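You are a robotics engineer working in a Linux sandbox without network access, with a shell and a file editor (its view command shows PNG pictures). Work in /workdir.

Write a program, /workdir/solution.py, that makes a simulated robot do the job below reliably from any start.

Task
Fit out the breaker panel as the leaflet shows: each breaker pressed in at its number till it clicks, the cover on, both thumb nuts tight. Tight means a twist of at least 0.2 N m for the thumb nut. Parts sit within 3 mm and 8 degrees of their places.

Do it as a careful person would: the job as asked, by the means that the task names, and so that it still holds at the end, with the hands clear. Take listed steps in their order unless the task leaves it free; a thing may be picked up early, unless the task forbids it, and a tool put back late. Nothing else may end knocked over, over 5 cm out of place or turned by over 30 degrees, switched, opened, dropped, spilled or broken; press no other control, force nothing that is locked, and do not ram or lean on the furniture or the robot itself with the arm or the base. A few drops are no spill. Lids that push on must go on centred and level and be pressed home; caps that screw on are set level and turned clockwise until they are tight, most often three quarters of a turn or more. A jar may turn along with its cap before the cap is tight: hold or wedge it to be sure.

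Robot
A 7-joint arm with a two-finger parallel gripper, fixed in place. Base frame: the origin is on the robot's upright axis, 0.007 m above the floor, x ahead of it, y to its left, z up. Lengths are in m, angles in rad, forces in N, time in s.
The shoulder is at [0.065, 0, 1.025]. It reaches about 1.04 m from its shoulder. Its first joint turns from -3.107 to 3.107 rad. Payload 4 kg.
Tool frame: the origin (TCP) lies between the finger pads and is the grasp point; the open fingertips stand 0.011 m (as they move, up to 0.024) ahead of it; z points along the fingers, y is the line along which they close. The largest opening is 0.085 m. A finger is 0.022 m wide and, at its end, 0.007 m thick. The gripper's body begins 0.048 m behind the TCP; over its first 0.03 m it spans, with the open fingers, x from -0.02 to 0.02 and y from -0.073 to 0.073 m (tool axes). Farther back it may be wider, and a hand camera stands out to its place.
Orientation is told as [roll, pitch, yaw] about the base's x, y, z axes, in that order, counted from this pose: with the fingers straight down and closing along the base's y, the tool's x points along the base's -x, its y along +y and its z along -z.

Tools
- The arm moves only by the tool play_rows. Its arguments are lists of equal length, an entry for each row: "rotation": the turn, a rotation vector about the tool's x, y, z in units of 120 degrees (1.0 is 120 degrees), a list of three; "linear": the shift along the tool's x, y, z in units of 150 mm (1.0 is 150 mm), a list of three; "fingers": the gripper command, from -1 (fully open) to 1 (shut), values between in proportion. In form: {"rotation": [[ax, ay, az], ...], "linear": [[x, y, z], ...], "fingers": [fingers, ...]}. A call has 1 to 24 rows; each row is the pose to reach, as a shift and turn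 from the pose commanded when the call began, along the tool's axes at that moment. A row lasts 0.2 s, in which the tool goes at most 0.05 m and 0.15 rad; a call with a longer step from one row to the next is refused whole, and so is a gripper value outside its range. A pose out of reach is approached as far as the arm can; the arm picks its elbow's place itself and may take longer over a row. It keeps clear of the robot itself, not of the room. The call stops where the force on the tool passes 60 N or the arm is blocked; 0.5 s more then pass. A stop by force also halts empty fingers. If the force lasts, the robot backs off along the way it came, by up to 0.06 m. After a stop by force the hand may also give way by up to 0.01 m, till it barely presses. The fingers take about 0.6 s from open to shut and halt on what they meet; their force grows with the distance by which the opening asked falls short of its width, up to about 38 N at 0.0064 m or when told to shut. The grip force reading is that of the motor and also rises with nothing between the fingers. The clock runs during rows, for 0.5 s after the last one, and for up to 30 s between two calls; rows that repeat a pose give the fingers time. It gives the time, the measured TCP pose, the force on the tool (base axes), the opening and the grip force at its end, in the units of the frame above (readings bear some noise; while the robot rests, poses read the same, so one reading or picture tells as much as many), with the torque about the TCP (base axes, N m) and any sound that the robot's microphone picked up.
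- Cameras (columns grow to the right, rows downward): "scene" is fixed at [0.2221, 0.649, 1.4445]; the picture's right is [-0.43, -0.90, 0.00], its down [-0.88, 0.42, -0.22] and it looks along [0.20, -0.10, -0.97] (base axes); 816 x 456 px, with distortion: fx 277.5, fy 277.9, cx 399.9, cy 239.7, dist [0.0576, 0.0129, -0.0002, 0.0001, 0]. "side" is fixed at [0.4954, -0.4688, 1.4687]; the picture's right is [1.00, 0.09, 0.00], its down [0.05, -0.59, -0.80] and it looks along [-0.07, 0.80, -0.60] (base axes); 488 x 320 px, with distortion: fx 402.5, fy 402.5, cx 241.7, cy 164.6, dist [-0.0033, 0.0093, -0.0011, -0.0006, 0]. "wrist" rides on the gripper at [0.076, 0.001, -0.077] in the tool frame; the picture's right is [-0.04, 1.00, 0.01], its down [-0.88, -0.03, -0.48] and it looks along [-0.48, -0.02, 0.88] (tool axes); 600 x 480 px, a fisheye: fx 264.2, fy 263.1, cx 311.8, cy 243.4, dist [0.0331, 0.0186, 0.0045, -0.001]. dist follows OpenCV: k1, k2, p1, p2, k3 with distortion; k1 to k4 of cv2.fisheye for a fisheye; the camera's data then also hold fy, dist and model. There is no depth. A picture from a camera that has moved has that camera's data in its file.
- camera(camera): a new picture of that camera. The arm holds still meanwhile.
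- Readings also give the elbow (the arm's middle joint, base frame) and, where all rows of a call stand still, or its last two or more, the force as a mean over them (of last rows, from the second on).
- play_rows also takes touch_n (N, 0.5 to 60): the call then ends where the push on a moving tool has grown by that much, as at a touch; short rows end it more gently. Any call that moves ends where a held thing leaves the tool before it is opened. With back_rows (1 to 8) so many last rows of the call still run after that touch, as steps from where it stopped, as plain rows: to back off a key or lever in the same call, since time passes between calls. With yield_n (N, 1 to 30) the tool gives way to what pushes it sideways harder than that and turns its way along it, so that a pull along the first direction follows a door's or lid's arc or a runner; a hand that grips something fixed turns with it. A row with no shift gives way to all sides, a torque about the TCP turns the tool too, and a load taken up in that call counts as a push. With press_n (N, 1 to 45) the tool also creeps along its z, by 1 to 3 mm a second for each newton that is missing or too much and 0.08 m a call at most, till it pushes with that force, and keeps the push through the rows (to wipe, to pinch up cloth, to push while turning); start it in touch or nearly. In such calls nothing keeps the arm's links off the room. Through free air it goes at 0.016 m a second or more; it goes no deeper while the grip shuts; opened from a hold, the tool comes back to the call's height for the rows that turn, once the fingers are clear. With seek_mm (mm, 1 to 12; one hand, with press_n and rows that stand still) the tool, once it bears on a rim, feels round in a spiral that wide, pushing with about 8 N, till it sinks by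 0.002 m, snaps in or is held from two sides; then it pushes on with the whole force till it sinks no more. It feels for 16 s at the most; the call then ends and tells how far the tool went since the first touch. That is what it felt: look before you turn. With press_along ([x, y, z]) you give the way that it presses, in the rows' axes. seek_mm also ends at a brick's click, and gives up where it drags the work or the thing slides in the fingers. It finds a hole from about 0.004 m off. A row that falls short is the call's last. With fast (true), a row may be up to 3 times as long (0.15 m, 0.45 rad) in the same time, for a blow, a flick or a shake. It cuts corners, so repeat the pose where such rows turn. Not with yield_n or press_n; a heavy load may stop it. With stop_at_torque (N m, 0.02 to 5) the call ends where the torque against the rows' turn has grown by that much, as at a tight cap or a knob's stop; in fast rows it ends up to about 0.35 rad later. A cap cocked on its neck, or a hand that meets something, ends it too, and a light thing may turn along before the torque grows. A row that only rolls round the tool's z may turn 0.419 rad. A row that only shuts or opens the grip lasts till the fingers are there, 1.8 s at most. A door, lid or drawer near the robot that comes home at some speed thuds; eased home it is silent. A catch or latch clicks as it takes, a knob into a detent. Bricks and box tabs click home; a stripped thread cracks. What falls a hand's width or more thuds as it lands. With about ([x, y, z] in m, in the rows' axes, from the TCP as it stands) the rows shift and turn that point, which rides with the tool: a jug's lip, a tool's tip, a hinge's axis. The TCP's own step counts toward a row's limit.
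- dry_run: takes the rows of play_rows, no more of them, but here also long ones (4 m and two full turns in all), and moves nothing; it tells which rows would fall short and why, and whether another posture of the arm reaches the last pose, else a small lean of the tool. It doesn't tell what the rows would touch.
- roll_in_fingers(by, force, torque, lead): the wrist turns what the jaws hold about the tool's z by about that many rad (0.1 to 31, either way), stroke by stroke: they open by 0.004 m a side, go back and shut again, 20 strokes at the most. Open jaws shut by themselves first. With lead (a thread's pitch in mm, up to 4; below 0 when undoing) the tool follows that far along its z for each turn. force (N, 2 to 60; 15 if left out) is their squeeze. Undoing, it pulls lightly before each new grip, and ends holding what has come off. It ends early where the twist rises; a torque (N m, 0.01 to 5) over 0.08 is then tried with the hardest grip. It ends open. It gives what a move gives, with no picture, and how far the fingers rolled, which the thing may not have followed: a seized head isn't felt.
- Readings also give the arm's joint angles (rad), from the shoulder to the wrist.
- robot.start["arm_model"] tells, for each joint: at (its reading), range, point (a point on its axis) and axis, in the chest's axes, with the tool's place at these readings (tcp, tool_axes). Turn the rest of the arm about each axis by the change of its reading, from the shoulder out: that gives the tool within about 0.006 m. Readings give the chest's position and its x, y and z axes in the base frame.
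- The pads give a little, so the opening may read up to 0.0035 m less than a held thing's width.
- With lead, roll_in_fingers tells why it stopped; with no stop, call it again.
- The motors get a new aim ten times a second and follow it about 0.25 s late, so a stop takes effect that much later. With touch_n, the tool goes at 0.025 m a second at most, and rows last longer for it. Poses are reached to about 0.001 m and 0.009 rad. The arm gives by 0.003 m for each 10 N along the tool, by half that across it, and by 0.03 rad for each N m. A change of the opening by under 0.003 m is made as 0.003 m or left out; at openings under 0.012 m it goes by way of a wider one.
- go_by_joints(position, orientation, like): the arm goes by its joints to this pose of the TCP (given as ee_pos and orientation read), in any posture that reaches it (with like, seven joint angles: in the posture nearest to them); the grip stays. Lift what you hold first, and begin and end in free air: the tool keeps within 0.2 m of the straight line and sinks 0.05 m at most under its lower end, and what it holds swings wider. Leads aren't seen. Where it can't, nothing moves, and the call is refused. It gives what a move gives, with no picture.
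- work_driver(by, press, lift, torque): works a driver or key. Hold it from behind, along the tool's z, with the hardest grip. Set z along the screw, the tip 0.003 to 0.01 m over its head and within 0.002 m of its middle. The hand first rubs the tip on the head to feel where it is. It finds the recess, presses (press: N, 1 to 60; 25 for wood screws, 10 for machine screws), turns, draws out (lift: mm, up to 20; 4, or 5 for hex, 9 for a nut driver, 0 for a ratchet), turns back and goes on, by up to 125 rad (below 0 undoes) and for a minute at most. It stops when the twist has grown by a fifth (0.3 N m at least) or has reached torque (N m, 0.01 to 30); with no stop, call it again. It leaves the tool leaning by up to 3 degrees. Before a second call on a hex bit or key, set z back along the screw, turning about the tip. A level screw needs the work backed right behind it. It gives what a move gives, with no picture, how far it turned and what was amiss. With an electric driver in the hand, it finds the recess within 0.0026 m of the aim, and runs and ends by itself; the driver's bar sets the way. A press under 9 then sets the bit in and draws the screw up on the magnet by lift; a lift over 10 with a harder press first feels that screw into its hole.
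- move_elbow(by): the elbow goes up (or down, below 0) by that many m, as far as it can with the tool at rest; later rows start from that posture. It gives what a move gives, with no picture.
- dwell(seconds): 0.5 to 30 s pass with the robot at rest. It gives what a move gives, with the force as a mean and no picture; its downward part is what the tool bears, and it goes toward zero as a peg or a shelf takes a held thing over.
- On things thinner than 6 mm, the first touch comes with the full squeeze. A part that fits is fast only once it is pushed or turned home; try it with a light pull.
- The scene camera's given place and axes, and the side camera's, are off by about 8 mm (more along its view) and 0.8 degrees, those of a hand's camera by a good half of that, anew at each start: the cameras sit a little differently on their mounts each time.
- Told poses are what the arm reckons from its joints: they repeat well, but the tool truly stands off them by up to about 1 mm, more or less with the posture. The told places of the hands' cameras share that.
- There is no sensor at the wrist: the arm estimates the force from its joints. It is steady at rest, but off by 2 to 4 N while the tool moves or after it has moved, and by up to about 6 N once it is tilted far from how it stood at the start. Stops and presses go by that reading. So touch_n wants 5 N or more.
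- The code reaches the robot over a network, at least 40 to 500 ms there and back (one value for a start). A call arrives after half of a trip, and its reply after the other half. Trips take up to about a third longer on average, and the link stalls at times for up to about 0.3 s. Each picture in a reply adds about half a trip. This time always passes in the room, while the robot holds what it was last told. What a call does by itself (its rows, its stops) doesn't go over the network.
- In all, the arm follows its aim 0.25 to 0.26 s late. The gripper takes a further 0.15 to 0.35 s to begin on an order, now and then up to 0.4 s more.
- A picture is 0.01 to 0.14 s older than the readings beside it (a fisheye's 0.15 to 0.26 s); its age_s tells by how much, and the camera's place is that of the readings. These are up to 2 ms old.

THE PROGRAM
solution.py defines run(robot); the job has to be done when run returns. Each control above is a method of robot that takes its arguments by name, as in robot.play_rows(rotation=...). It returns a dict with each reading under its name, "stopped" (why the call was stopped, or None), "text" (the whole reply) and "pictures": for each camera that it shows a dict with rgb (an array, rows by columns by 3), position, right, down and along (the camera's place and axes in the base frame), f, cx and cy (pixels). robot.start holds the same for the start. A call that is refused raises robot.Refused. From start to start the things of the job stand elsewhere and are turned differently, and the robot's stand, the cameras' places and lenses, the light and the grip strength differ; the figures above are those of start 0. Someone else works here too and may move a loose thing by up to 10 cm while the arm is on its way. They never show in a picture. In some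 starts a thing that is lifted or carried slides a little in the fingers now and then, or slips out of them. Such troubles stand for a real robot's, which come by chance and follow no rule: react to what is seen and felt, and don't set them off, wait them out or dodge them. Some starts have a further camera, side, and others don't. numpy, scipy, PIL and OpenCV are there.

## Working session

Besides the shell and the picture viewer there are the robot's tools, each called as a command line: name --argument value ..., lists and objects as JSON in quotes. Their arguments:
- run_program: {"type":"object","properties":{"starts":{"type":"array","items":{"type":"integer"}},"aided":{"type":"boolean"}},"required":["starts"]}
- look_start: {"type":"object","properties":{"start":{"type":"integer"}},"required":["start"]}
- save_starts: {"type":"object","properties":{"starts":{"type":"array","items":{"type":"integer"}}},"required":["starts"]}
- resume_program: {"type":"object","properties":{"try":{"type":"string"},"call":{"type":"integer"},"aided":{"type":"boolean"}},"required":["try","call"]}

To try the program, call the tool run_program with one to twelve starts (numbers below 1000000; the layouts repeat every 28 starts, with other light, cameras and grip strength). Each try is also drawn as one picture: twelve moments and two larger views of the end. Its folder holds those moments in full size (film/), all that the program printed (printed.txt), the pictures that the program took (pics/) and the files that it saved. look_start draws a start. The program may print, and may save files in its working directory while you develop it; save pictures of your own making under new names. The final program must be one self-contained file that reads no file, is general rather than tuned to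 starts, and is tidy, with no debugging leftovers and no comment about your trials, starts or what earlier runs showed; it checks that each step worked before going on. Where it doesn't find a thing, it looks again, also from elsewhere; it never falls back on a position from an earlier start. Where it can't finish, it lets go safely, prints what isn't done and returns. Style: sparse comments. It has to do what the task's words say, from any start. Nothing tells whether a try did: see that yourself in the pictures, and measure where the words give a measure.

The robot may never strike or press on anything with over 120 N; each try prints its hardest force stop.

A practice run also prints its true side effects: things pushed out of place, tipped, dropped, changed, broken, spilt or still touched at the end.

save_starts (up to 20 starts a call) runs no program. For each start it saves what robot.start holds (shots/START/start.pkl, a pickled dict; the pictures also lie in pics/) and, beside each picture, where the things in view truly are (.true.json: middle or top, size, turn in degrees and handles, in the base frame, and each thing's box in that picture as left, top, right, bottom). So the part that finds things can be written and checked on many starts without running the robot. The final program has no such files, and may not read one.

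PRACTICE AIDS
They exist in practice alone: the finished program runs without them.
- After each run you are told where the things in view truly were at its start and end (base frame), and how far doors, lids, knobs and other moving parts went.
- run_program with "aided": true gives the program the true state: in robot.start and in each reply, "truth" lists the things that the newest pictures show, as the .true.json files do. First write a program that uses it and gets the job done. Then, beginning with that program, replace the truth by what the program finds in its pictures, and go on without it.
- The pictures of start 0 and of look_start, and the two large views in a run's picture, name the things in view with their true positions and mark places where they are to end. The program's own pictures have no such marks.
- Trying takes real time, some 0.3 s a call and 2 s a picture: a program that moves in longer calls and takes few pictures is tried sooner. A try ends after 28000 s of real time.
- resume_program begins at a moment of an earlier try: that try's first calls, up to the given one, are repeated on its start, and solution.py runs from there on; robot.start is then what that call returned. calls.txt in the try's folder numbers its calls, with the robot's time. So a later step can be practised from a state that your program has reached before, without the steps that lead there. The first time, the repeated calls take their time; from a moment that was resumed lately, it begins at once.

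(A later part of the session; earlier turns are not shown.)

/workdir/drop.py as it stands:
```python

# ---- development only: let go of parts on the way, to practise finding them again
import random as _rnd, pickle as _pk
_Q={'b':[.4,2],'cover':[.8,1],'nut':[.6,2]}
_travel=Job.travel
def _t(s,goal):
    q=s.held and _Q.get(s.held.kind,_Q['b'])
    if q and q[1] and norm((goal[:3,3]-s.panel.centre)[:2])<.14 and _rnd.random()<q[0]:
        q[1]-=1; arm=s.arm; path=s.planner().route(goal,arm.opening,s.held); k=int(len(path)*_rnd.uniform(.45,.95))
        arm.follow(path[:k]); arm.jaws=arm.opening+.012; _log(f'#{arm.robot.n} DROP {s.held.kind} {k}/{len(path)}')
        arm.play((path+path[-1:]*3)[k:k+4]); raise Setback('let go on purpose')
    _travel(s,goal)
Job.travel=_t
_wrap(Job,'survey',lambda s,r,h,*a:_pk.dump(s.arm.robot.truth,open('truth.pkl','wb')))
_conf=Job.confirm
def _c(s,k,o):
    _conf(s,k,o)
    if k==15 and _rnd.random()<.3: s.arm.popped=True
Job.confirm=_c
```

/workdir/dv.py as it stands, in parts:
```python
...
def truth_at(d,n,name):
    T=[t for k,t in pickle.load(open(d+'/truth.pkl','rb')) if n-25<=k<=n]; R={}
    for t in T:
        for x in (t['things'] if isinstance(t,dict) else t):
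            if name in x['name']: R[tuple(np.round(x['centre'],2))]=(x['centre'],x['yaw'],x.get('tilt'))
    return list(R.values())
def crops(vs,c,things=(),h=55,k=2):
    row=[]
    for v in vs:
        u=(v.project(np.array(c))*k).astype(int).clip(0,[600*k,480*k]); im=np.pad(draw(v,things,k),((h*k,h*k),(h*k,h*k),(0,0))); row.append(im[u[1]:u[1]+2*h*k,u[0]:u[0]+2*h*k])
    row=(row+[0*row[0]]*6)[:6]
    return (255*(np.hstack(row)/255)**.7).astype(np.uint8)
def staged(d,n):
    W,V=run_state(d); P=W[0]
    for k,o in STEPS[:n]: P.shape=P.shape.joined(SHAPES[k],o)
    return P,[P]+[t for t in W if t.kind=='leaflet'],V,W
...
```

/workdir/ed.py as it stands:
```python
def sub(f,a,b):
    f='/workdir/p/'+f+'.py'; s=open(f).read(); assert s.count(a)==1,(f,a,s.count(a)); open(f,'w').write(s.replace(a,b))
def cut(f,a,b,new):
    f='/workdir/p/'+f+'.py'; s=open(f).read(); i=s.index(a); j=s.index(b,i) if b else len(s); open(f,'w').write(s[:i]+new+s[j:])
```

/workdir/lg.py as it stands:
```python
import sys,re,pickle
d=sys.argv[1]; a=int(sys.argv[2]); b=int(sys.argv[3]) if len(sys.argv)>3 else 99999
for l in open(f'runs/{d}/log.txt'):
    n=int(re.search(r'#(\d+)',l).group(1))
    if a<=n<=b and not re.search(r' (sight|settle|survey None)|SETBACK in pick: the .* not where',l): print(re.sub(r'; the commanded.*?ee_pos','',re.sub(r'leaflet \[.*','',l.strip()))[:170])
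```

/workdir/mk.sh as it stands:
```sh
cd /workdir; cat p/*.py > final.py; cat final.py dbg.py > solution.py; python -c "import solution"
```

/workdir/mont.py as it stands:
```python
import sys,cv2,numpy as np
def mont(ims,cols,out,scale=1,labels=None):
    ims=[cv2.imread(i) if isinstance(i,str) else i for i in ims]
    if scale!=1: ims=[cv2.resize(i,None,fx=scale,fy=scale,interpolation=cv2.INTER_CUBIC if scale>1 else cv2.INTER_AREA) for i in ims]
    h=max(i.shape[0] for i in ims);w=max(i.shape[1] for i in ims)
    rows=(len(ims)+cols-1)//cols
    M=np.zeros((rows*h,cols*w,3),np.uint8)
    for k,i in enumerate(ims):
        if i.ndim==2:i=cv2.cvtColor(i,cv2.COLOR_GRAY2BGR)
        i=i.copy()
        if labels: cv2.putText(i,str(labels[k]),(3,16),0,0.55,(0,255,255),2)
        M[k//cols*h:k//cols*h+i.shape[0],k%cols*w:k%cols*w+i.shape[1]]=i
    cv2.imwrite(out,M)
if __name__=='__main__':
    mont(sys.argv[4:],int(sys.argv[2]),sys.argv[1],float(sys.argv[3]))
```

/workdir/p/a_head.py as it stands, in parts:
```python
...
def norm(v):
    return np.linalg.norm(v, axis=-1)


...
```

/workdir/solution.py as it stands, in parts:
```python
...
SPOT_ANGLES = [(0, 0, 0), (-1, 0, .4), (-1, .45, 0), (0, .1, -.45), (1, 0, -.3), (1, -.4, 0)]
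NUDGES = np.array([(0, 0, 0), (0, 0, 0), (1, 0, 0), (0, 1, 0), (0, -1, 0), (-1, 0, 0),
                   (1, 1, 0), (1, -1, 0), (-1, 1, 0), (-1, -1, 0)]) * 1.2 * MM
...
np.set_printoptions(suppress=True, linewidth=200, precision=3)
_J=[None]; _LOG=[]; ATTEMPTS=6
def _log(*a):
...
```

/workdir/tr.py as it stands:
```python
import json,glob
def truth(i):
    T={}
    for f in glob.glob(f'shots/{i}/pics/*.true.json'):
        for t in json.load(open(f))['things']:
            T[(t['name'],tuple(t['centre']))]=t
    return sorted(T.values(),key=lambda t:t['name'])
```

```bash
cd /workdir && python lg.py 026_start63 0; for d in runs/025_start66 ; do python lg.py 025_start66 370 425; done; python lg.py 025_start68 470 530
```

```text
#22 t732 find 6 [nut 0.84 nut 0.72]
#22 t732 survey [nut [0.44 -0.31 0.742] 1.0 
#42 t757 find 6 [nut 0.85 nut 0.72]
#42 t757 survey [nut [0.44 -0.309 0.742] 1.0 nut [0.373 -0.145 0.742] 1.0 
#44 t757 plan nut c0.7 w0.026 o0.048 [-0.43 0.34 0.76 -0.76 0. 0. ] -> None
#49 t768 close_look nut [0.8 0.87] [ -1.4 0.4 15.8 3141.3 44.1 0. ]
#49 t768 pick False
#57 t768 plan nut c3.0 w0.026 o0.048 [-0.48 0.34 0.76 -1.48 -0.07 0.78] -> 0 [-0.41 0.53 0.76 -1.95 -0.29 -0.73]
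#60 t777 close_look nut [0.87 0.66] [ 0.5 -1.1 -0.2 0. 0. -11. ]
#68 t788 pick 0.0269 0.66 [ 0.3 -1.8 0.5 2.5 4.6 0.3] [-1. 0.8 0.1 1.9 -0.8 1.1 -0.3]
#71 t793 remeasure [0.79 0.83] [ -2.3 5.1 -1.2 -43.2 -29.1 49.7]
#77 t799 plan nut c0.9 w0.026 o0.048 [-0.48 0.52 0.76 -1.88 0.19 0.6 ] -> 1 [-0.42 0.53 0.76 -1.94 -0.34 -0.88]
#80 t804 close_look nut [0.88 0.71] [-3.5 -1.3 -4.5 -2. 4.7 -0. ]
#80 t804 pick False
#81 t804 plan nut c0.9 w0.026 o0.048 [-0.47 0.51 0.76 -1.88 0.24 0.75] -> 1 [-0.44 0.57 0.76 -1.52 0.04 -0.78]
#84 t806 close_look nut [0.87 0.75] [ 0.1 0.3 0.3 1.6 -4. 0. ]
#92 t818 pick 0.026 0.37 [ 0.1 0.2 0.1 2. -3.7 1.4] [-0.8 0.9 0.1 1.7 -1.1 1. -0.6]
#95 t823 remeasure [0.48 0.7] [-0.6 -0.3 1.7 34.1 13.9 -0.3] TAKEN [-0.6 -0.3 1.7 34.1 13.9 -0.3]
#100 t829 plan nut c0.0 w0.026 o0.048 [-0.47 0.57 0.76 0.07 0. 0. ] -> None
#103 t835 close_look nut [0.89 0.76] [ 0.7 0.8 0.1 0. 0. -2.8]
#111 t847 pick 0.026 0.8 [-0.2 -0.5 -0.1 -2. 2.2 -3.7] [-0.4 0.9 0.2 1.3 -0.2 0.9 0.2]
#116 t854 remeasure [0.76 0.8] [-0.2 -0.1 0.5 4.8 -9.7 0.8]
#127 t884 start_thread True [ -1. 0.6 4. -14.6 -3.6 -1204.1]
#186 play_rows {stopped: stopped in row 3: the torque grew by the amount asked: [0.484 0.1795 0.8207] contact_force: [-1.7 -2.4 1.9] opening: 0.0263}
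#196 play_rows {stopped: stopped in row 3: the torque grew by the amount asked: [0.4835 0.1802 0.8216] contact_force: [-0.6 -1.6 2.4] opening: 0.0263}
#201 t1053 tighten None [-0.18 -0.25 -0.04 -0.15 -0.2 -0.06 0.09 -0.03 -0.12 -0.12 -0.34 0.13 0.34 0.28 0.06 0.21 -0.48 0.38 0.38 0.48 0.51 0.43] 40 None
#204 t1056 confirm nut 0.8 [-0.7 -0.1 0.4 0.1 -0.1 -0.6]
#372 t487 remeasure [0.8 0.91] [-0.1 0.7 0.9 17.2 18.4 -6.2]
#378 t495 remeasure [0.91 0.89] [ 2.5 0.2 2.1 8.7 -15.2 -0.5]
#384 t501 press False [-4.9 -3.8 13.4] [ 0.2 -0.2 10.9 -7.9 0.7 6.8]
#387 t503 remeasure [0.89 0.91] [ 3.1 -0.3 2.7 3.6 -18.6 3.5]
#392 t508 press False [-4. -4.7 11.2] [-0.3 0.1 10.8 -1.9 0.7 -1.5]
#395 t511 remeasure [0.91 0.88] [ 2.9 -0.2 2.7 4.6 -13.2 1. ]
#401 t517 press False [-3.7 -3.3 10.8] [ 0.5 1.2 10.5 10.1 0.6 0.6]
#404 t519 remeasure [0.88 0.89] [ 3. 0.1 2.1 7.3 -26.3 2. ]
#410 t525 press False [-5.2 -5.3 12.1] [ 0. 0.6 10.7 3.1 5.6 0.5]
#413 t527 remeasure [0.89 0.89] [ 3.3 -0.1 2.2 4. -30.6 3.7]
#422 play_rows {ee_pos: [0.4926 0.3603 0.82] contact_force: [-3.7 0.9 13.2] opening: 0.0412 heard: snap}
#422 t536 press True [-3.7 0.9 13.2] [-1.7 0.6 -0.9 -7.9 3.7 -3.3]
#492 t624 find 6 [cover 0.94 20 0.88 nut 0.87 nut 0.86] 8s
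#492 t624 survey [20 [0.081 0.625 0.759] 0.0 cover [0.618 0.289 0.756] 1.0 nut [0.478 0.104 0.755] 1.0 nut [0.331 0.295 0.755] 1.0 
#494 t624 plan 20 c0.8 w0.041 o0.055 [1.49 0.61 0.77 1.18 0.24 0.58] -> 1 [ 1.56 0.62 0.81 1.58 0.01 -0.94]
#499 t639 close_look 20 [0.86 0.78] [ 0.4 0.3 0.2 -0.7 0. -0. ]
#504 play_rows {stopped: "stopped in row 1: the force on the tool changed by as much as was asked: [0.1126 0.6082 0.7938] contact_force: [2.7 0.5 4.6] opening: 0.0551}
#504 SETBACK in pick: the fingers met something beside the 20 A breaker
#527 t671 find 6 [cover 0.94 20 0.9 nut 0.86 nut 0.86] 7s
#527 t671 survey [20 [0.102 0.574 0.759] 0.0 cover [0.618 0.288 0.756] 1.0 nut [0.478 0.103 0.755] 1.0 nut [0.332 0.294 0.755] 1.0 
#529 t671 plan 20 c1.2 w0.041 o0.063 [ 1.46 0.57 0.77 1.25 -0. 0. ] -> 0 [1.53 0.61 0.77 1.21 0. 0. ]
```

```bash
cd /workdir && python - <<'E'
import glob,re,numpy as np
np.set_printoptions(precision=1,suppress=True,linewidth=200)
T={k:[] for k in range(5)}; F=[]
for d in [d for a in ('020','022','024','025') for d in sorted(glob.glob(f'runs/{a}_*'))]:
    k=0; rem=None
    for l in open(d+'/log.txt'):
        g=[list(map(float,x.split())) for x in re.findall(r'\[([-\d. ]*)\]',l)]
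        if ' remeasure ' in l and 'SETBACK' not in l: rem=g[1][:3] if 'TAKEN' not in l else [0,0,0]
        if ' press True' in l:
            if k<5: T[k].append(g[0]+g[1][:3]+rem)
            k+=1
        if ' press False' in l: F.append((d[5:],k,g[0],g[1][:3],rem))
for k in T: a=np.array(T[k]); print(k,len(a),a.mean(0),a.std(0), np.corrcoef(a[:,3],a[:,6])[0,1].round(2))
for f in F: print(*f)
print(np.array(T[4])[:,3]); print(np.array(T[4])[:,6])
E
```

```text
0 42 [-5.1 -5.2 25.3  0.2 -0.1  0.6  0.   0.1  0.5] [ 3.6  4.  10.3  0.3  0.4  0.4  0.5  0.5  0.4] -0.45
1 42 [-4.7 -3.4 23.4 -0.4  0.   0.1  1.4  0.1  0.7] [ 2.8  3.8 11.1  0.3  0.4  0.4  0.5  0.3  0.3] -0.34
2 42 [-5.2 -3.  23.7 -0.4  0.1 -0.   1.   0.1  0.7] [ 3.3  4.1 10.6  0.6  0.3  0.4  1.2  0.3  0.4] -0.86
3 42 [-6.  -3.4 26.5 -0.4  0.1  0.5  0.3  0.2  0.4] [ 3.4  4.5 10.9  0.4  0.4  0.4  0.5  0.4  0.3] -0.02
4 41 [-5.2 -0.8 23.3 -0.9  0.1  0.2  1.3  0.   0.8] [ 2.6  4.1 10.6  0.5  0.5  0.6  0.9  0.3  0.6] -0.55
020_start49 4 [-5.3, 0.2, 15.2] [0.4, 0.3, 11.2] [1.3, 0.3, 0.7]
022_start10 2 [-2.1, -2.9, 11.1] [-0.2, -0.2, 10.9] [1.8, 0.3, 1.4]
022_start10 4 [-6.0, -1.6, 14.8] [-1.0, 0.3, 4.1] [1.5, 0.3, 1.5]
022_start10 4 [-2.7, -0.3, 11.2] [0.6, -0.1, 11.3] [1.2, 0.1, 1.7]
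022_start10 4 [-3.1, -2.4, 11.4] [-0.2, 0.4, 11.3] [1.1, -0.0, 1.7]
022_start10 4 [-3.3, -3.1, 13.3] [0.1, -0.0, 11.2] [1.1, 0.1, 1.8]
022_start5 3 [-3.4, -2.8, 14.2] [1.0, -0.0, 13.2] [0.1, 0.1, 0.8]
022_start6 3 [1.8, -4.5, 25.7] [0.7, 2.8, 19.4] [0, 0, 0]
022_start6 3 [6.1, 1.6, 35.9] [0.8, 2.4, 19.2] [2.8, 1.4, -5.3]
022_start6 3 [-5.4, -7.9, 51.8] [3.7, -2.6, 17.6] [-0.6, -0.1, -0.3]
022_start6 3 [-3.7, -22.9, 48.1] [1.4, -2.2, 1.8] [-2.5, 1.9, -4.1]
022_start6 3 [5.0, -13.9, 15.5] [0.6, 0.9, 9.5] [-2.0, 1.5, 0.5]
022_start8 0 [-3.8, -2.2, 10.1] [0.5, 0.6, 13.6] [0.9, 1.0, -0.8]
022_start8 0 [-3.4, -2.0, 11.6] [0.5, 0.1, 13.6] [1.3, 0.7, -0.7]
022_start8 0 [-3.1, -0.9, 10.4] [-0.4, 0.1, 13.2] [1.1, 0.9, -0.5]
022_start9 4 [-3.6, -2.3, 16.2] [0.1, 0.6, 12.1] [1.4, 0.2, 0.6]
024_start56 4 [-2.7, -3.3, 12.6] [0.8, 0.4, 12.0] [1.7, -0.4, 1.4]
025_start66 4 [-4.9, -3.8, 13.4] [0.2, -0.2, 10.9] [2.5, 0.2, 2.1]
025_start66 4 [-4.0, -4.7, 11.2] [-0.3, 0.1, 10.8] [3.1, -0.3, 2.7]
025_start66 4 [-3.7, -3.3, 10.8] [0.5, 1.2, 10.5] [2.9, -0.2, 2.7]
025_start66 4 [-5.2, -5.3, 12.1] [0.0, 0.6, 10.7] [3.0, 0.1, 2.1]
[-0.5 -1.5 -0.1 -0.7 -1.  -1.2 -0.8 -0.7 -0.2 -2.  -0.8 -1.3 -1.2  0.7 -0.8 -0.6 -1.3 -0.8 -0.2 -0.9 -1.2 -1.3 -1.1 -1.  -0.8 -0.7 -0.9 -1.1 -0.7  0.3 -2.1 -0.5 -1.  -1.7 -1.3 -0.9 -0.9 -0.7 -1.2
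 -0.9 -1.3]
[ 1.2  0.7  1.2  1.3  1.2  0.9  1.4  1.2  1.   1.2  1.2  1.   0.8 -1.1  1.6  1.1  1.4  1.8  1.1  1.4  2.   2.1  1.8  1.9  2.5  0.8  1.2  2.7  1.6 -2.3  1.3  1.6  0.9  3.3  1.4  1.5  1.5  1.3  1.9
  2.8  1.5]
```

```bash
cd /workdir && python - <<'E'
from ed import *
sub('f_job','''[(0, 0, 0), (0, 0, 0), (1, 0, 0), (0, 1, 0), (0, -1, 0), (-1, 0, 0),''','''[(0, 0, 0), (0, 0, 0), (-1, 0, 0), (1, 0, 0), (0, 1, 0), (0, -1, 0),''')
E
sh mk.sh; sed -i "s/^_Q=.*/_Q={'b':[.3,1],'cover':[.6,1],'nut':[.6,1]}/" drop.py; cat drop.py >> solution.py; sed -i 's/ATTEMPTS=6/ATTEMPTS=4/' solution.py; python -c "import solution"
```

```text
(no output)
```

run_program --starts '[12,13,14,15,16,17,18,19,20,21]' --aided true

```text
start 12: the program ran to its end; ended at 1846 s after 968 calls; force stops 0; side effects: panel breaker2 on the floor; picture: runs/027_start12/film.png
truly, at the start (base frame, m): panel cover middle [0.618, 0.288, 0.758], turned 101.0 degrees; forty amp breaker middle [0.268, 0.825, 0.772], turned -70.0 degrees; twenty amp breaker middle [0.064, 0.574, 0.76], turned -111.0 degrees; fifteen amp breaker middle [0.183, 0.685, 0.76], turned 99.0 degrees; thirty amp breaker middle [0.19, 0.872, 0.772], turned -121.0 degrees; twenty amp breaker middle [-0.014, 0.707, 0.76], turned -56.0 degrees; thumb nut middle [0.331, 0.295, 0.756], turned -17.0 degrees; thumb nut middle [0.478, 0.104, 0.756], turned -105.0 degrees
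truly, at the end (base frame, m): panel cover middle [0.618, 0.288, 0.758], turned 101.0 degrees; forty amp breaker middle [0.269, 0.524, 0.792], turned -43.0 degrees; twenty amp breaker middle [-0.714, -0.106, 0.02], turned -73.0 degrees; fifteen amp breaker middle [0.315, 0.483, 0.792], turned -43.0 degrees; thirty amp breaker middle [0.342, 0.458, 0.792], turned -43.0 degrees; twenty amp breaker middle [0.297, 0.5, 0.792], turned -43.0 degrees; thumb nut middle [0.331, 0.295, 0.756], turned -17.0 degrees; thumb nut middle [0.478, 0.104, 0.756], turned -105.0 degrees; leaflet middle [0.541, 0.691, 0.875], turned -42.0 degrees
Setback: let go on purpose.
Setback: the 20 A breaker is not where it was.
Setback: there is no way to take the 20 A breaker.
Setback: no 20 A breaker is seen.
Setback: no 20 A breaker is seen.
Setback: the 20 A breaker is not where it was.
LEFT [20, 'cover', 'nut', 'nut'] 2118s

start 13: the program ran to its end; ended at 1507 s after 930 calls; force stops 0; side effects: none; picture: runs/027_start13/film.png
truly, at the start (base frame, m): panel cover middle [0.655, -0.251, 0.744], turned -36.0 degrees; forty amp breaker middle [0.448, 0.416, 0.758], turned -173.0 degrees; twenty amp breaker middle [0.361, 0.263, 0.746], turned 58.0 degrees; fifteen amp breaker middle [0.357, 0.405, 0.746], turned 126.0 degrees; thirty amp breaker middle [0.534, 0.278, 0.758], turned -19.0 degrees; twenty amp breaker middle [0.399, 0.541, 0.746], turned 106.0 degrees; thumb nut middle [0.396, -0.281, 0.742], turned -173.0 degrees; thumb nut middle [0.385, -0.228, 0.742], turned -51.0 degrees; leaflet middle [0.783, 0.207, 0.872], turned -90.0 degrees
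truly, at the end (base frame, m): panel cover middle [0.62, 0.065, 0.775], turned -86.0 degrees; forty amp breaker middle [0.475, 0.156, 0.778], turned -93.0 degrees; twenty amp breaker middle [0.473, 0.119, 0.778], turned -94.0 degrees; fifteen amp breaker middle [0.471, 0.095, 0.778], turned -94.0 degrees; thirty amp breaker middle [0.469, 0.058, 0.778], turned -94.0 degrees; twenty amp breaker middle [0.466, 0.021, 0.778], turned -94.0 degrees; thumb nut middle [0.396, -0.281, 0.742], turned -173.0 degrees; thumb nut middle [0.385, -0.228, 0.742], turned -51.0 degrees
Setback: the part slipped out of the fingers.
Setback: the part slipped out of the fingers.
Setback: the part slipped out of the fingers.
Setback: let go on purpose.
Setback: let go on purpose.
Setback: no cover is seen.
Setback: no cover is seen.
Setback: no cover is seen.
LEFT ['cover', 'nut', 'nut'] 1957s

start 14: the program ran to its end; ended at 1538 s after 862 calls; force stops 0; side effects: none; picture: runs/027_start14/film.png
truly, at the start (base frame, m): panel cover middle [0.689, -0.343, 0.74], turned 158.0 degrees; forty amp breaker middle [0.644, 0.334, 0.755], turned 17.0 degrees; twenty amp breaker middle [0.527, 0.284, 0.743], turned -94.0 degrees; fifteen amp breaker middle [0.28, 0.436, 0.743], turned 26.0 degrees; thirty amp breaker middle [0.605, 0.439, 0.755], turned -96.0 degrees; twenty amp breaker middle [0.505, 0.408, 0.743], turned -63.0 degrees; thumb nut middle [0.344, -0.128, 0.738], turned 92.0 degrees; thumb nut middle [0.38, -0.231, 0.738], turned -164.0 degrees
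truly, at the end (base frame, m): panel cover middle [0.468, 0.045, 0.795], turned -85.0 degrees; forty amp breaker middle [0.463, 0.107, 0.775], turned -85.0 degrees; twenty amp breaker middle [0.475, -0.03, 0.775], turned -85.0 degrees; fifteen amp breaker middle [0.469, 0.045, 0.775], turned -85.0 degrees; thirty amp breaker middle [0.472, 0.008, 0.775], turned -85.0 degrees; twenty amp breaker middle [0.467, 0.07, 0.775], turned -85.0 degrees; thumb nut middle [0.478, 0.161, 0.795], turned -159.0 degrees; thumb nut middle [0.499, -0.068, 0.795], turned 167.0 degrees; leaflet middle [0.751, 0.072, 0.855], turned -70.0 degrees
Setback: let go on purpose.
Setback: the fingers met something beside the 20 A breaker.
Setback: let go on purpose.
LEFT [] 1524s

start 15: the program ran to its end; ended at 1616 s after 872 calls; force stops 0; side effects: none; picture: runs/027_start15/film.png
truly, at the start (base frame, m): panel cover middle [0.744, 0.267, 0.746], turned -100.0 degrees; forty amp breaker middle [0.216, 0.606, 0.76], turned -80.0 degrees; twenty amp breaker middle [0.155, 0.362, 0.748], turned 18.0 degrees; fifteen amp breaker middle [0.094, 0.463, 0.748], turned 150.0 degrees; thirty amp breaker middle [0.094, 0.716, 0.76], turned 47.0 degrees; twenty amp breaker middle [0.0, 0.55, 0.748], turned 18.0 degrees; thumb nut middle [0.331, 0.26, 0.744], turned 98.0 degrees; thumb nut middle [0.51, 0.078, 0.744], turned -74.0 degrees
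truly, at the end (base frame, m): panel cover middle [0.349, 0.399, 0.798], turned -41.0 degrees; forty amp breaker middle [0.303, 0.437, 0.779], turned -41.0 degrees; twenty amp breaker middle [0.331, 0.413, 0.779], turned -41.0 degrees; fifteen amp breaker middle [0.349, 0.398, 0.779], turned -41.0 degrees; thirty amp breaker middle [0.376, 0.374, 0.779], turned -41.0 degrees; twenty amp breaker middle [0.403, 0.351, 0.779], turned -41.0 degrees; thumb nut middle [0.278, 0.484, 0.798], turned 26.0 degrees; thumb nut middle [0.444, 0.34, 0.798], turned -13.0 degrees; leaflet middle [0.496, 0.648, 0.873], turned -53.0 degrees
Setback: the 20 A breaker is not in the fingers as it should be.
Setback: let go on purpose.
Setback: let go on purpose.
Setback: let go on purpose.
LEFT [] 1589s

start 16: the program ran to its end; ended at 1307 s after 814 calls; force stops 0; side effects: none; picture: runs/027_start16/film.png
truly, at the start (base frame, m): panel cover middle [0.545, -0.322, 0.751], turned 15.0 degrees; forty amp breaker middle [0.577, 0.327, 0.765], turned -11.0 degrees; twenty amp breaker middle [0.417, 0.266, 0.753], turned 131.0 degrees; fifteen amp breaker middle [0.459, 0.427, 0.774], turned -100.0 degrees; thirty amp breaker middle [0.471, 0.508, 0.765], turned 172.0 degrees; twenty amp breaker middle [0.339, 0.431, 0.753], turned -29.0 degrees; thumb nut middle [0.541, -0.16, 0.749], turned 107.0 degrees; thumb nut middle [0.424, -0.152, 0.749], turned -158.0 degrees
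truly, at the end (base frame, m): panel cover middle [0.499, 0.06, 0.804], turned -88.0 degrees; forty amp breaker middle [0.497, 0.121, 0.784], turned -88.0 degrees; twenty amp breaker middle [0.498, 0.085, 0.784], turned -88.0 degrees; fifteen amp breaker middle [0.499, 0.061, 0.784], turned -88.0 degrees; thirty amp breaker middle [0.501, 0.025, 0.784], turned -88.0 degrees; twenty amp breaker middle [0.502, -0.011, 0.784], turned -88.0 degrees; thumb nut middle [0.514, 0.172, 0.804], turned 7.0 degrees; thumb nut middle [0.522, -0.048, 0.804], turned -81.0 degrees; leaflet middle [0.792, 0.036, 0.871], turned -93.0 degrees
Setback: let go on purpose.
Setback: let go on purpose.
LEFT [] 1493s

start 17: the program ran to its end; ended at 1369 s after 820 calls; force stops 0; side effects: none; picture: runs/027_start17/film.png
truly, at the start (base frame, m): panel cover middle [0.672, 0.209, 0.755], turned 93.0 degrees; forty amp breaker middle [0.157, 0.594, 0.77], turned 39.0 degrees; twenty amp breaker middle [0.075, 0.432, 0.757], turned 84.0 degrees; fifteen amp breaker middle [0.015, 0.52, 0.78], turned -43.0 degrees; thirty amp breaker middle [0.132, 0.823, 0.77], turned -51.0 degrees; twenty amp breaker middle [-0.015, 0.721, 0.757], turned 24.0 degrees; thumb nut middle [0.375, 0.143, 0.753], turned 69.0 degrees; thumb nut middle [0.409, 0.053, 0.753], turned 26.0 degrees
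truly, at the end (base frame, m): panel cover middle [0.302, 0.402, 0.811], turned -43.0 degrees; forty amp breaker middle [0.254, 0.445, 0.79], turned -43.0 degrees; twenty amp breaker middle [0.282, 0.419, 0.79], turned -43.0 degrees; fifteen amp breaker middle [0.301, 0.401, 0.79], turned -43.0 degrees; thirty amp breaker middle [0.329, 0.375, 0.79], turned -43.0 degrees; twenty amp breaker middle [0.358, 0.349, 0.79], turned -43.0 degrees; thumb nut middle [0.228, 0.497, 0.811], turned 166.0 degrees; thumb nut middle [0.402, 0.335, 0.811], turned -130.0 degrees; leaflet middle [0.46, 0.684, 0.882], turned -58.0 degrees
Setback: let go on purpose.
Setback: the 30 A breaker is not where it was.
Setback: let go on purpose.
Setback: let go on purpose.
LEFT [] 1466s

start 18: the program ran to its end; ended at 1505 s after 1022 calls; force stops 0; side effects: none; picture: runs/027_start18/film.png
truly, at the start (base frame, m): panel cover middle [0.561, 0.173, 0.747], turned 126.0 degrees; forty amp breaker middle [0.116, 0.734, 0.763], turned -97.0 degrees; twenty amp breaker middle [0.006, 0.605, 0.75], turned 154.0 degrees; fifteen amp breaker middle [0.036, 0.489, 0.75], turned 26.0 degrees; thirty amp breaker middle [0.213, 0.661, 0.763], turned -164.0 degrees; twenty amp breaker middle [-0.048, 0.726, 0.75], turned -90.0 degrees; thumb nut middle [0.267, 0.231, 0.745], turned -16.0 degrees; thumb nut middle [0.407, 0.074, 0.745], turned -162.0 degrees
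truly, at the end (base frame, m): panel cover middle [0.282, 0.456, 0.805], turned -47.0 degrees; forty amp breaker middle [0.237, 0.503, 0.783], turned -47.0 degrees; twenty amp breaker middle [0.263, 0.474, 0.783], turned -47.0 degrees; fifteen amp breaker middle [0.281, 0.455, 0.783], turned -48.0 degrees; thirty amp breaker middle [0.307, 0.427, 0.783], turned -47.0 degrees; twenty amp breaker middle [0.334, 0.398, 0.783], turned -47.0 degrees; thumb nut middle [0.214, 0.558, 0.805], turned 55.0 degrees; thumb nut middle [0.377, 0.381, 0.805], turned -35.0 degrees; leaflet middle [0.495, 0.702, 0.865], turned -37.0 degrees
Setback: let go on purpose.
Setback: the part slipped out of the fingers.
Setback: the part slipped out of the fingers.
Setback: the part slipped out of the fingers.
Setback: the part slipped out of the fingers.
Setback: the part slipped out of the fingers.
LEFT [] 1615s

start 19: the program ran to its end; ended at 1033 s after 635 calls; force stops 0; side effects: none; picture: runs/027_start19/film.png
truly, at the start (base frame, m): panel cover middle [0.61, 0.238, 0.743], turned -36.0 degrees; forty amp breaker middle [0.144, 0.689, 0.758], turned -142.0 degrees; twenty amp breaker middle [0.024, 0.649, 0.746], turned -29.0 degrees; fifteen amp breaker middle [0.103, 0.533, 0.746], turned 37.0 degrees; thirty amp breaker middle [0.247, 0.733, 0.758], turned -31.0 degrees; twenty amp breaker middle [-0.011, 0.73, 0.746], turned 25.0 degrees; thumb nut middle [0.394, 0.284, 0.741], turned 86.0 degrees; thumb nut middle [0.396, 0.192, 0.741], turned -145.0 degrees
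truly, at the end (base frame, m): panel cover middle [0.61, 0.238, 0.743], turned -36.0 degrees; forty amp breaker middle [0.282, 0.487, 0.778], turned -49.0 degrees; twenty amp breaker middle [0.219, 0.501, 0.771], turned -46.0 degrees; fifteen amp breaker middle [0.323, 0.44, 0.778], turned -49.0 degrees; thirty amp breaker middle [0.348, 0.412, 0.778], turned -49.0 degrees; twenty amp breaker middle [0.307, 0.459, 0.778], turned -49.0 degrees; thumb nut middle [0.394, 0.284, 0.741], turned 86.0 degrees; thumb nut middle [0.396, 0.192, 0.741], turned -145.0 degrees
Setback: let go on purpose.
Setback: no 20 A breaker is seen.
Setback: there is no way to take the 20 A breaker.
Setback: there is no way to take the 20 A breaker.
Setback: the 20 A breaker is not where it was.
LEFT [20, 'cover', 'nut', 'nut'] 1265s

start 20: the program ran to its end; ended at 1349 s after 836 calls; force stops 0; side effects: none; picture: runs/027_start20/film.png
truly, at the start (base frame, m): panel cover middle [0.264, -0.686, 0.757], turned 42.0 degrees; forty amp breaker middle [0.713, -0.271, 0.772], turned 161.0 degrees; twenty amp breaker middle [0.57, -0.165, 0.76], turned 19.0 degrees; fifteen amp breaker middle [0.78, -0.059, 0.76], turned -8.0 degrees; thirty amp breaker middle [0.89, -0.223, 0.772], turned 14.0 degrees; twenty amp breaker middle [0.713, -0.112, 0.76], turned 177.0 degrees; thumb nut middle [0.342, -0.454, 0.755], turned -29.0 degrees; thumb nut middle [0.116, -0.635, 0.755], turned 173.0 degrees
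truly, at the end (base frame, m): panel cover middle [0.496, -0.386, 0.813], turned -141.0 degrees; forty amp breaker middle [0.546, -0.346, 0.793], turned -141.0 degrees; twenty amp breaker middle [0.516, -0.37, 0.793], turned -141.0 degrees; fifteen amp breaker middle [0.497, -0.386, 0.793], turned -141.0 degrees; thirty amp breaker middle [0.467, -0.41, 0.793], turned -141.0 degrees; twenty amp breaker middle [0.438, -0.434, 0.793], turned -140.0 degrees; thumb nut middle [0.418, -0.475, 0.813], turned -36.0 degrees; thumb nut middle [0.6, -0.328, 0.813], turned 12.0 degrees
Setback: let go on purpose.
Setback: let go on purpose.
LEFT [] 1396s

start 21: the program ran to its end; ended at 1308 s after 764 calls; force stops 0; side effects: none; picture: runs/027_start21/film.png
truly, at the start (base frame, m): panel cover middle [0.519, -0.338, 0.758], turned -91.0 degrees; forty amp breaker middle [0.494, 0.455, 0.772], turned -24.0 degrees; twenty amp breaker middle [0.356, 0.284, 0.76], turned 131.0 degrees; fifteen amp breaker middle [0.508, 0.341, 0.782], turned -110.0 degrees; thirty amp breaker middle [0.458, 0.255, 0.772], turned -46.0 degrees; twenty amp breaker middle [0.366, 0.421, 0.76], turned 119.0 degrees; thumb nut middle [0.36, -0.205, 0.756], turned 139.0 degrees; thumb nut middle [0.274, -0.36, 0.756], turned 89.0 degrees
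truly, at the end (base frame, m): panel cover middle [0.471, 0.035, 0.812], turned -92.0 degrees; forty amp breaker middle [0.473, 0.095, 0.792], turned -92.0 degrees; twenty amp breaker middle [0.471, 0.059, 0.792], turned -93.0 degrees; fifteen amp breaker middle [0.47, 0.035, 0.792], turned -92.0 degrees; thirty amp breaker middle [0.469, -0.002, 0.792], turned -92.0 degrees; twenty amp breaker middle [0.468, -0.039, 0.792], turned -92.0 degrees; thumb nut middle [0.494, 0.146, 0.812], turned -105.0 degrees; thumb nut middle [0.485, -0.078, 0.812], turned 71.0 degrees; leaflet middle [0.688, 0.074, 0.883], turned -92.0 degrees
Setback: let go on purpose.
Setback: let go on purpose.
LEFT [] 1296s
```

```bash
cd /workdir && for s in 12 13 19; do echo == $s; n=$(grep DROP runs/027_start$s/log.txt | tail -1 | sed -E 's/#([0-9]+).*/\1/'); python lg.py 027_start$s $n | grep -v " allows " | head -32; done
```

```text
== 12
#238 DROP 20 24/36
#240 play_rows {ee_pos: [0.2534 0.523 0.9137] contact_force: [0.3 -0.6 -0.4] opening: 0.0 heard: thud}
#261 t395 find 6 [cover 0.95 20 0.94 30 0.91 15 0.87 nut 0.83 nut 0.82] 13s
#282 t440 find 6 [cover 0.95 20 0.94 30 0.91 15 0.87 nut 0.83 nut 0.82] 49s
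#300 t488 find 12 [cover 0.95 20 0.94 30 0.91 15 0.87 nut 0.83 nut 0.82 20 0.56] 35s
#321 t550 find 6 [cover 0.95 20 0.94 30 0.91 15 0.87 nut 0.83 nut 0.82 20 0.56] 22s
#341 t602 find 6 [cover 0.95 20 0.94 30 0.91 15 0.87 nut 0.83 nut 0.82 20 0.56] 41s
#341 t602 survey [20 [-0.013 0.709 0.758] 0.0 20 [0.306 0.502 0.799] -0.9 15 [0.185 0.686 0.758] 0.0 30 [0.433 0.274 0.771] 0.0 cover [0.62 0.288 0.757] 1.0 nut [0.48 0.1
#343 t602 plan 20 c3.9 w0.072 o0.085 [ 1.12 0.56 0.83 1.18 -0.15 -0.62] -> 0 [ 1.55 0.58 0.77 1.59 -0.01 0.57]
#346 t636 close_look 20 [0.53 0.53] [ 3.1 -0.3 1.2 -25.1 -6.3 64.5]
#346 t636 pick False
#348 t636 plan 20 c3.9 w0.072 o0.085 [ 1.12 0.56 0.83 1.1 -0.2 -0.6 ] -> 0 [ 1.55 0.59 0.77 1.59 -0.01 0.57]
#351 t640 close_look 20 [0.6 0.6] [ -1.2 -5.1 -0.9 -34.4 -8.6 88.2]
#351 t640 pick False
#353 t640 plan 20 c4.2 w0.072 o0.085 [ 1.13 0.56 0.83 1. -0.26 -0.58] -> 0 [ 1.58 0.64 0.77 -1.58 -0. -0.57]
#356 t643 close_look 20 [0.65 0.67] [ 0.3 4. 0.3 11.4 -45.9 3064.4]
#356 t643 pick False
#358 t643 plan 20 c3.9 w0.072 o0.085 [ 1.12 0.56 0.83 1.09 -0.2 -0.6 ] -> 0 [1.56 0.57 0.77 1.19 0.21 0.53]
#361 t647 close_look 20 [0.57 0.56] [ 1.1 4.3 -0.8 39.1 9.7 100.3]
#361 t647 pick False
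#363 t647 plan 20 c4.3 w0.072 o0.085 [ 1.13 0.56 0.83 0.98 -0.27 -0.57] -> 0 [1.55 0.57 0.77 1.2 0.21 0.53]
#366 t651 close_look 20 [0.54 0.55] [ -6.8 0.4 2.5 80. 19.9 205.2]
#366 t651 pick False
#368 t651 plan 20 c4.6 w0.072 o0.085 [ 1.13 0.56 0.83 0.77 -0.24 -0.36] -> 0 [ 1.65 0.59 0.77 -1.65 -0.07 -0.78]
#371 SETBACK in close_look: the 20 A breaker is not where it was
#393 t682 find 6 [cover 0.95 20 0.94 30 0.89 15 0.88 nut 0.84 nut 0.83 20 0.56] 49s
#413 t744 find 6 [cover 0.95 20 0.94 30 0.89 15 0.88 nut 0.84 nut 0.83 20 0.56] 42s
#434 t805 find 6 [cover 0.95 20 0.94 30 0.89 15 0.88 nut 0.84 nut 0.83 20 0.56] 20s
#434 t805 survey [20 [-0.013 0.709 0.758] 0.0 20 [0.352 0.498 0.781] -0.5 15 [0.185 0.686 0.758] 0.0 30 [0.433 0.274 0.771] 0.0 cover [0.62 0.288 0.757] 1.0 nut [0.48 0.1
#436 t805 plan 20 c2.4 w0.044 o0.066 [ 1.71 0.69 0.77 -1.12 0.09 -0.19] -> 0 [1.57 0.65 0.77 0.79 0.15 0.15]
#439 t834 close_look 20 [0.93 0.85] [ 0.9 -0.3 -0.8 1.7 0. 0. ]
#447 t847 pick 0.0425 0.88 [ 0.2 0.1 0.9 -1.2 -3.8 -1. ] [ 1.7 1.1 -0.2 0.9 0.4 1.1 -1.4]
== 13
#624 DROP cover 12/16
#647 t835 find 6 [nut 0.86 nut 0.85] 42s
#668 t891 find 6 [nut 0.86 nut 0.85] 35s
#686 t936 find 12 [nut 0.86 nut 0.85] 53s
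#707 t991 find 6 [nut 0.86 nut 0.85] 46s
#725 t1040 find 18 [nut 0.86 nut 0.85] 56s
#725 t1040 survey [nut [0.385 -0.228 0.741] 1.0 nut [0.396 -0.281 0.741] 1.0 
#725 SETBACK in plan: no cover is seen
#748 t1092 find 6 [nut 0.86 nut 0.83] 18s
#769 t1136 find 6 [nut 0.86 nut 0.83] 7s
#787 t1155 find 12 [nut 0.86 nut 0.83] 54s
#808 t1211 find 6 [nut 0.86 nut 0.83] 21s
#826 t1250 find 18 [nut 0.86 nut 0.83] 70s
#826 t1250 survey [nut [0.385 -0.228 0.741] 1.0 nut [0.396 -0.28 0.741] 1.0 
#826 SETBACK in plan: no cover is seen
#849 t1303 find 6 [nut 0.86 nut 0.83] 43s
#870 t1358 find 6 [nut 0.86 nut 0.83] 5s
#888 t1375 find 12 [nut 0.86 nut 0.83] 46s
#909 t1431 find 6 [nut 0.86 nut 0.83] 24s
#927 t1474 find 18 [nut 0.86 nut 0.83] 63s
#927 t1474 survey [nut [0.385 -0.227 0.741] 1.0 nut [0.396 -0.281 0.741] 1.0 
#927 SETBACK in plan: no cover is seen
== 19
#200 DROP 20 8/13
#223 t298 find 6 [cover 0.95 nut 0.85 nut 0.84 15 0.82 30 0.8 20 0.78] 11s
#243 t336 find 6 [cover 0.95 nut 0.85 nut 0.84 15 0.82 30 0.8 20 0.78] 49s
#261 t382 find 12 [cover 0.95 nut 0.85 nut 0.84 15 0.82 30 0.8 20 0.78] 43s
#281 t440 find 6 [cover 0.95 nut 0.85 nut 0.84 15 0.82 30 0.8 20 0.78] 40s
#299 t491 find 18 [cover 0.95 nut 0.85 nut 0.84 15 0.82 30 0.8 20 0.78] 59s
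#299 t491 survey [20 [-0.012 0.731 0.744] 0.0 15 [0.103 0.533 0.744] 0.0 30 [0.246 0.735 0.757] 0.0 cover [0.611 0.239 0.742] 1.0 nut [0.396 0.193 0.74] 1.0 nut [0.394 0.
#301 t491 plan 20 c0.9 w0.042 o0.064 [ 1.71 0.72 0.76 -1.27 0.23 -0.75] -> 1 [ 1.6 0.63 0.8 -1.99 0.32 0.72]
#304 t528 close_look 20 [0.9 0.77] [ 0.4 -1.3 -0.7 -1.4 0. -0. ]
#312 t540 pick 0.0412 0.92 [ 0.2 0.2 -0.2 7. -4.4 -2.9] [ 1.9 1.3 -0.4 0.7 1.3 1.4 -2. ]
#315 t546 remeasure [0.77 0.94] [-0.1 0.1 -0. -1.3 8.8 1.9]
#320 t552 plan 20 c0.2 w0.042 o0.064 [ 1.62 0.63 0.8 -2.01 0. 0. ] -> None
#323 t555 close_look 20 [0.91 0.81] [-0. -0. -0. 0. 0. -0.]
#331 t567 pick 0.0416 0.91 [-0.1 -0.1 0.2 0.7 -6.7 0.5] [ 1.3 1.1 -0.8 1. 0.7 1.3 -2.4]
#335 t572 remeasure [0.81 0.92] [-0.7 -0.1 0. -1.4 16.9 0.6]
#341 t581 remeasure [0.92 0.92] [ 3.5 -1.5 2.2 -20.1 -32. 9.6]
#354 play_rows {ee_pos: [0.3068 0.4587 0.8099] contact_force: [-5.2 -15.0 39.8] opening: 0.0416 heard: snap}
#354 t594 press True [ -5.2 -15. 39.8] [ 0. -0.4 -0.5 -3.3 -2.7 0.5]
#358 t598 confirm 20 0.8 [ 0.3 -0.5 0.3 1.8 -2.1 7.5]
#361 t598 plan 15 c0.9 w0.042 o0.064 [ 1.54 0.51 0.76 2.25 0.39 -0.49] -> 1 [ 1.44 0.62 0.8 1.7 -0.12 0.93]
#366 t610 close_look 15 [0.93 0.81] [ 0.2 -0.7 -1.2 1.8 0. 0. ]
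#373 t621 pick 0.0416 0.76 [-0.2 0.3 1.3 -1.9 6.8 -0.5] [ 1.2 1.1 -1.1 1.9 1.7 1.4 0.7]
#376 t627 remeasure [0.81 0.95] [-0.6 0.1 1.9 11.8 19.2 0.5]
#382 t633 plan 15 c0.0 w0.042 o0.064 [ 1.47 0.62 0.8 -1.47 0. 0. ] -> None
#387 t642 close_look 15 [0.9 0.8] [ 0.5 -0.1 -0.2 0. 0. 3.9]
#395 t654 pick 0.0416 0.91 [-0.4 -0.4 0.1 -4.1 -3.5 -0.6] [ 1.2 1. -0.7 1.1 0.6 1.2 -1.8]
#399 t659 remeasure [0.8 0.89] [-0.3 0.1 0.2 2.5 10.8 -1.2]
#405 t668 remeasure [0.89 0.94] [ 2. -0.2 1.1 -2.3 -20.7 2.5]
#417 play_rows {ee_pos: [0.3234 0.4399 0.8101] contact_force: [-4.8 -10.6 33.8] opening: 0.0416 heard: snap}
#417 t680 press True [ -4.8 -10.6 33.8] [-1. -0.2 -0.2 -3.1 1.5 3.2]
#421 t684 confirm 15 0.82 [ 0.6 -0.6 0.4 1.6 -4. 12.1]
#423 t684 plan 30 c2.3 w0.044 o0.066 [ 1.32 0.72 0.77 -0.29 0.2 -0.06] -> 0 [1.41 0.62 0.77 0.16 0.21 0.03]
```

```bash
cd /workdir && python lg.py 027_start12 690 | grep -v " allows " | cut -c1-150| head -24; python lg.py 027_start19 490 | grep -v " allows " | cut -c1-150 | head -20; python - <<'E'
from dv import *
rows=[]
for d,n,a,b,name,h in (('runs/027_start12',1,262,282,'twenty',60),('runs/027_start19',1,224,243,'twenty',60),('runs/027_start13',5,648,668,'cover',120)):
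    P,O,V,W=staged(d,n); T=truth_at(d,b,name); print(T)
    c=min((t[0] for t in T),key=lambda c:norm(np.array(c)-P.centre))
    rows.append(crops(V(a,b),c,h=h,k=120//h))
cv2.imwrite('f27.png',np.vstack(rows))
E
```

```text
#693 play_rows {ee_pos: [0.3427 0.4587 0.8245] contact_force: [-6.8 -7.9 33.8] opening: 0.0405 heard: snap}
#693 t1215 press True [-6.8 -7.9 33.8] [-0.7 0.2 0.8 1.5 2.2 1. ]
#697 t1220 confirm 30 0.76 [ 0.2 -0.2 0.3 5. -0.8 1.5]
#697 SETBACK in plan: there is no way to take the 20 A breaker
#718 t1244 find 6 [cover 0.95 nut 0.83 nut 0.83] 27s
#738 t1302 find 6 [cover 0.95 nut 0.83 nut 0.83]
#756 t1322 find 12 [cover 0.95 nut 0.83 nut 0.83] 40s
#776 t1383 find 6 [cover 0.95 nut 0.83 nut 0.83]
#794 t1407 find 18 [cover 0.95 nut 0.83 nut 0.83] 60s
#794 t1407 survey [cover [0.62 0.288 0.757] 1.0 nut [0.48 0.103 0.755] 1.0 nut [0.333 0.295 0.755] 1.0 
#794 SETBACK in plan: no 20 A breaker is seen
#817 t1465 find 6 [cover 0.96 nut 0.84 nut 0.83] 9s
#838 t1506 find 6 [cover 0.96 nut 0.84 nut 0.83] 41s
#856 t1553 find 12 [cover 0.96 nut 0.84 nut 0.83] 22s
#876 t1606 find 6 [cover 0.96 nut 0.84 nut 0.83]
#894 t1630 find 18 [cover 0.96 nut 0.84 nut 0.83] 56s
#894 t1630 survey [cover [0.62 0.288 0.757] 1.0 nut [0.333 0.295 0.755] 1.0 nut [0.48 0.103 0.755] 1.0 
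#894 SETBACK in plan: no 20 A breaker is seen
#917 t1688 find 6 [cover 0.94 nut 0.82 nut 0.82 20 0.54] 27s
#937 t1748 find 6 [cover 0.94 nut 0.82 nut 0.82 20 0.54] 23s
#958 t1804 find 6 [cover 0.94 nut 0.82 nut 0.82 20 0.54] 70s
#958 t1804 survey [20 [0.405 0.406 0.789] -0.0 cover [0.62 0.288 0.757] 1.0 nut [0.48 0.103 0.755] 1.0 nut [0.333 0.295 0.754] 1.0 
#960 t1804 plan 20 c3.6 w0.043 o0.065 [ 0.84 0.54 0.83 -0.04 -0. -0.01] -> 0 [0.61 0.48 0.83 0.17 0.09 0.02]
#965 SETBACK in close_look: the 20 A breaker is not where it was
#497 play_rows {ee_pos: [0.3485 0.4114 0.8108] contact_force: [-4.5 -8.3 36.4] opening: 0.0412 heard: snap}
#497 t786 press True [-4.5 -8.3 36.4] [-0. -0.1 0.5 -1. -1. 2.7]
#501 t790 confirm 30 0.78 [ 0.5 -0.3 0.8 3.3 -0.9 2.8]
#501 SETBACK in plan: no 20 A breaker is seen
#522 t811 find 6 [cover 0.94 nut 0.86 nut 0.83] 9s
#542 t849 find 6 [cover 0.94 nut 0.86 nut 0.83 20 0.77] 22s
#542 t849 survey [20 [0.219 0.501 0.77] -0.7 cover [0.61 0.239 0.742] 1.0 nut [0.396 0.192 0.74] 1.0 nut [0.394 0.285 0.741] 1.0 
#542 SETBACK in plan: there is no way to take the 20 A breaker
#565 t896 find 6 [cover 0.95 nut 0.86 nut 0.83] 11s
#585 t936 find 6 [cover 0.95 nut 0.86 nut 0.83 20 0.8] 23s
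#585 t936 survey [20 [0.22 0.501 0.771] -0.7 cover [0.61 0.239 0.742] 1.0 nut [0.395 0.192 0.74] 1.0 nut [0.394 0.285 0.74] 1.0 
#585 SETBACK in plan: there is no way to take the 20 A breaker
#608 t983 find 6 [cover 0.94 nut 0.84 nut 0.82] 10s
#628 t1022 find 6 [cover 0.94 nut 0.84 nut 0.82 20 0.69]
#628 t1022 survey [20 [0.192 0.513 0.744] 0.0 cover [0.61 0.239 0.742] 1.0 nut [0.396 0.192 0.74] 1.0 nut [0.394 0.285 0.741] 1.0 
#630 t1022 plan 20 c4.0 w0.044 o0.053 [ 1.33 0.57 0.77 0.44 -0.38 -0.18] -> 0 [ 1.52 0.59 0.77 0.84 -0.28 -0.31]
#633 SETBACK in close_look: the 20 A breaker is not where it was
[([-0.714, -0.106, 0.02], -73.0, 90), ([-0.014, 0.707, 0.76], -56.0, 90)]
[([0.219, 0.501, 0.771], -46.0, 132), ([-0.011, 0.73, 0.746], 25.0, 90)]
[([0.62, 0.065, 0.775], -86.0, 19)]
```

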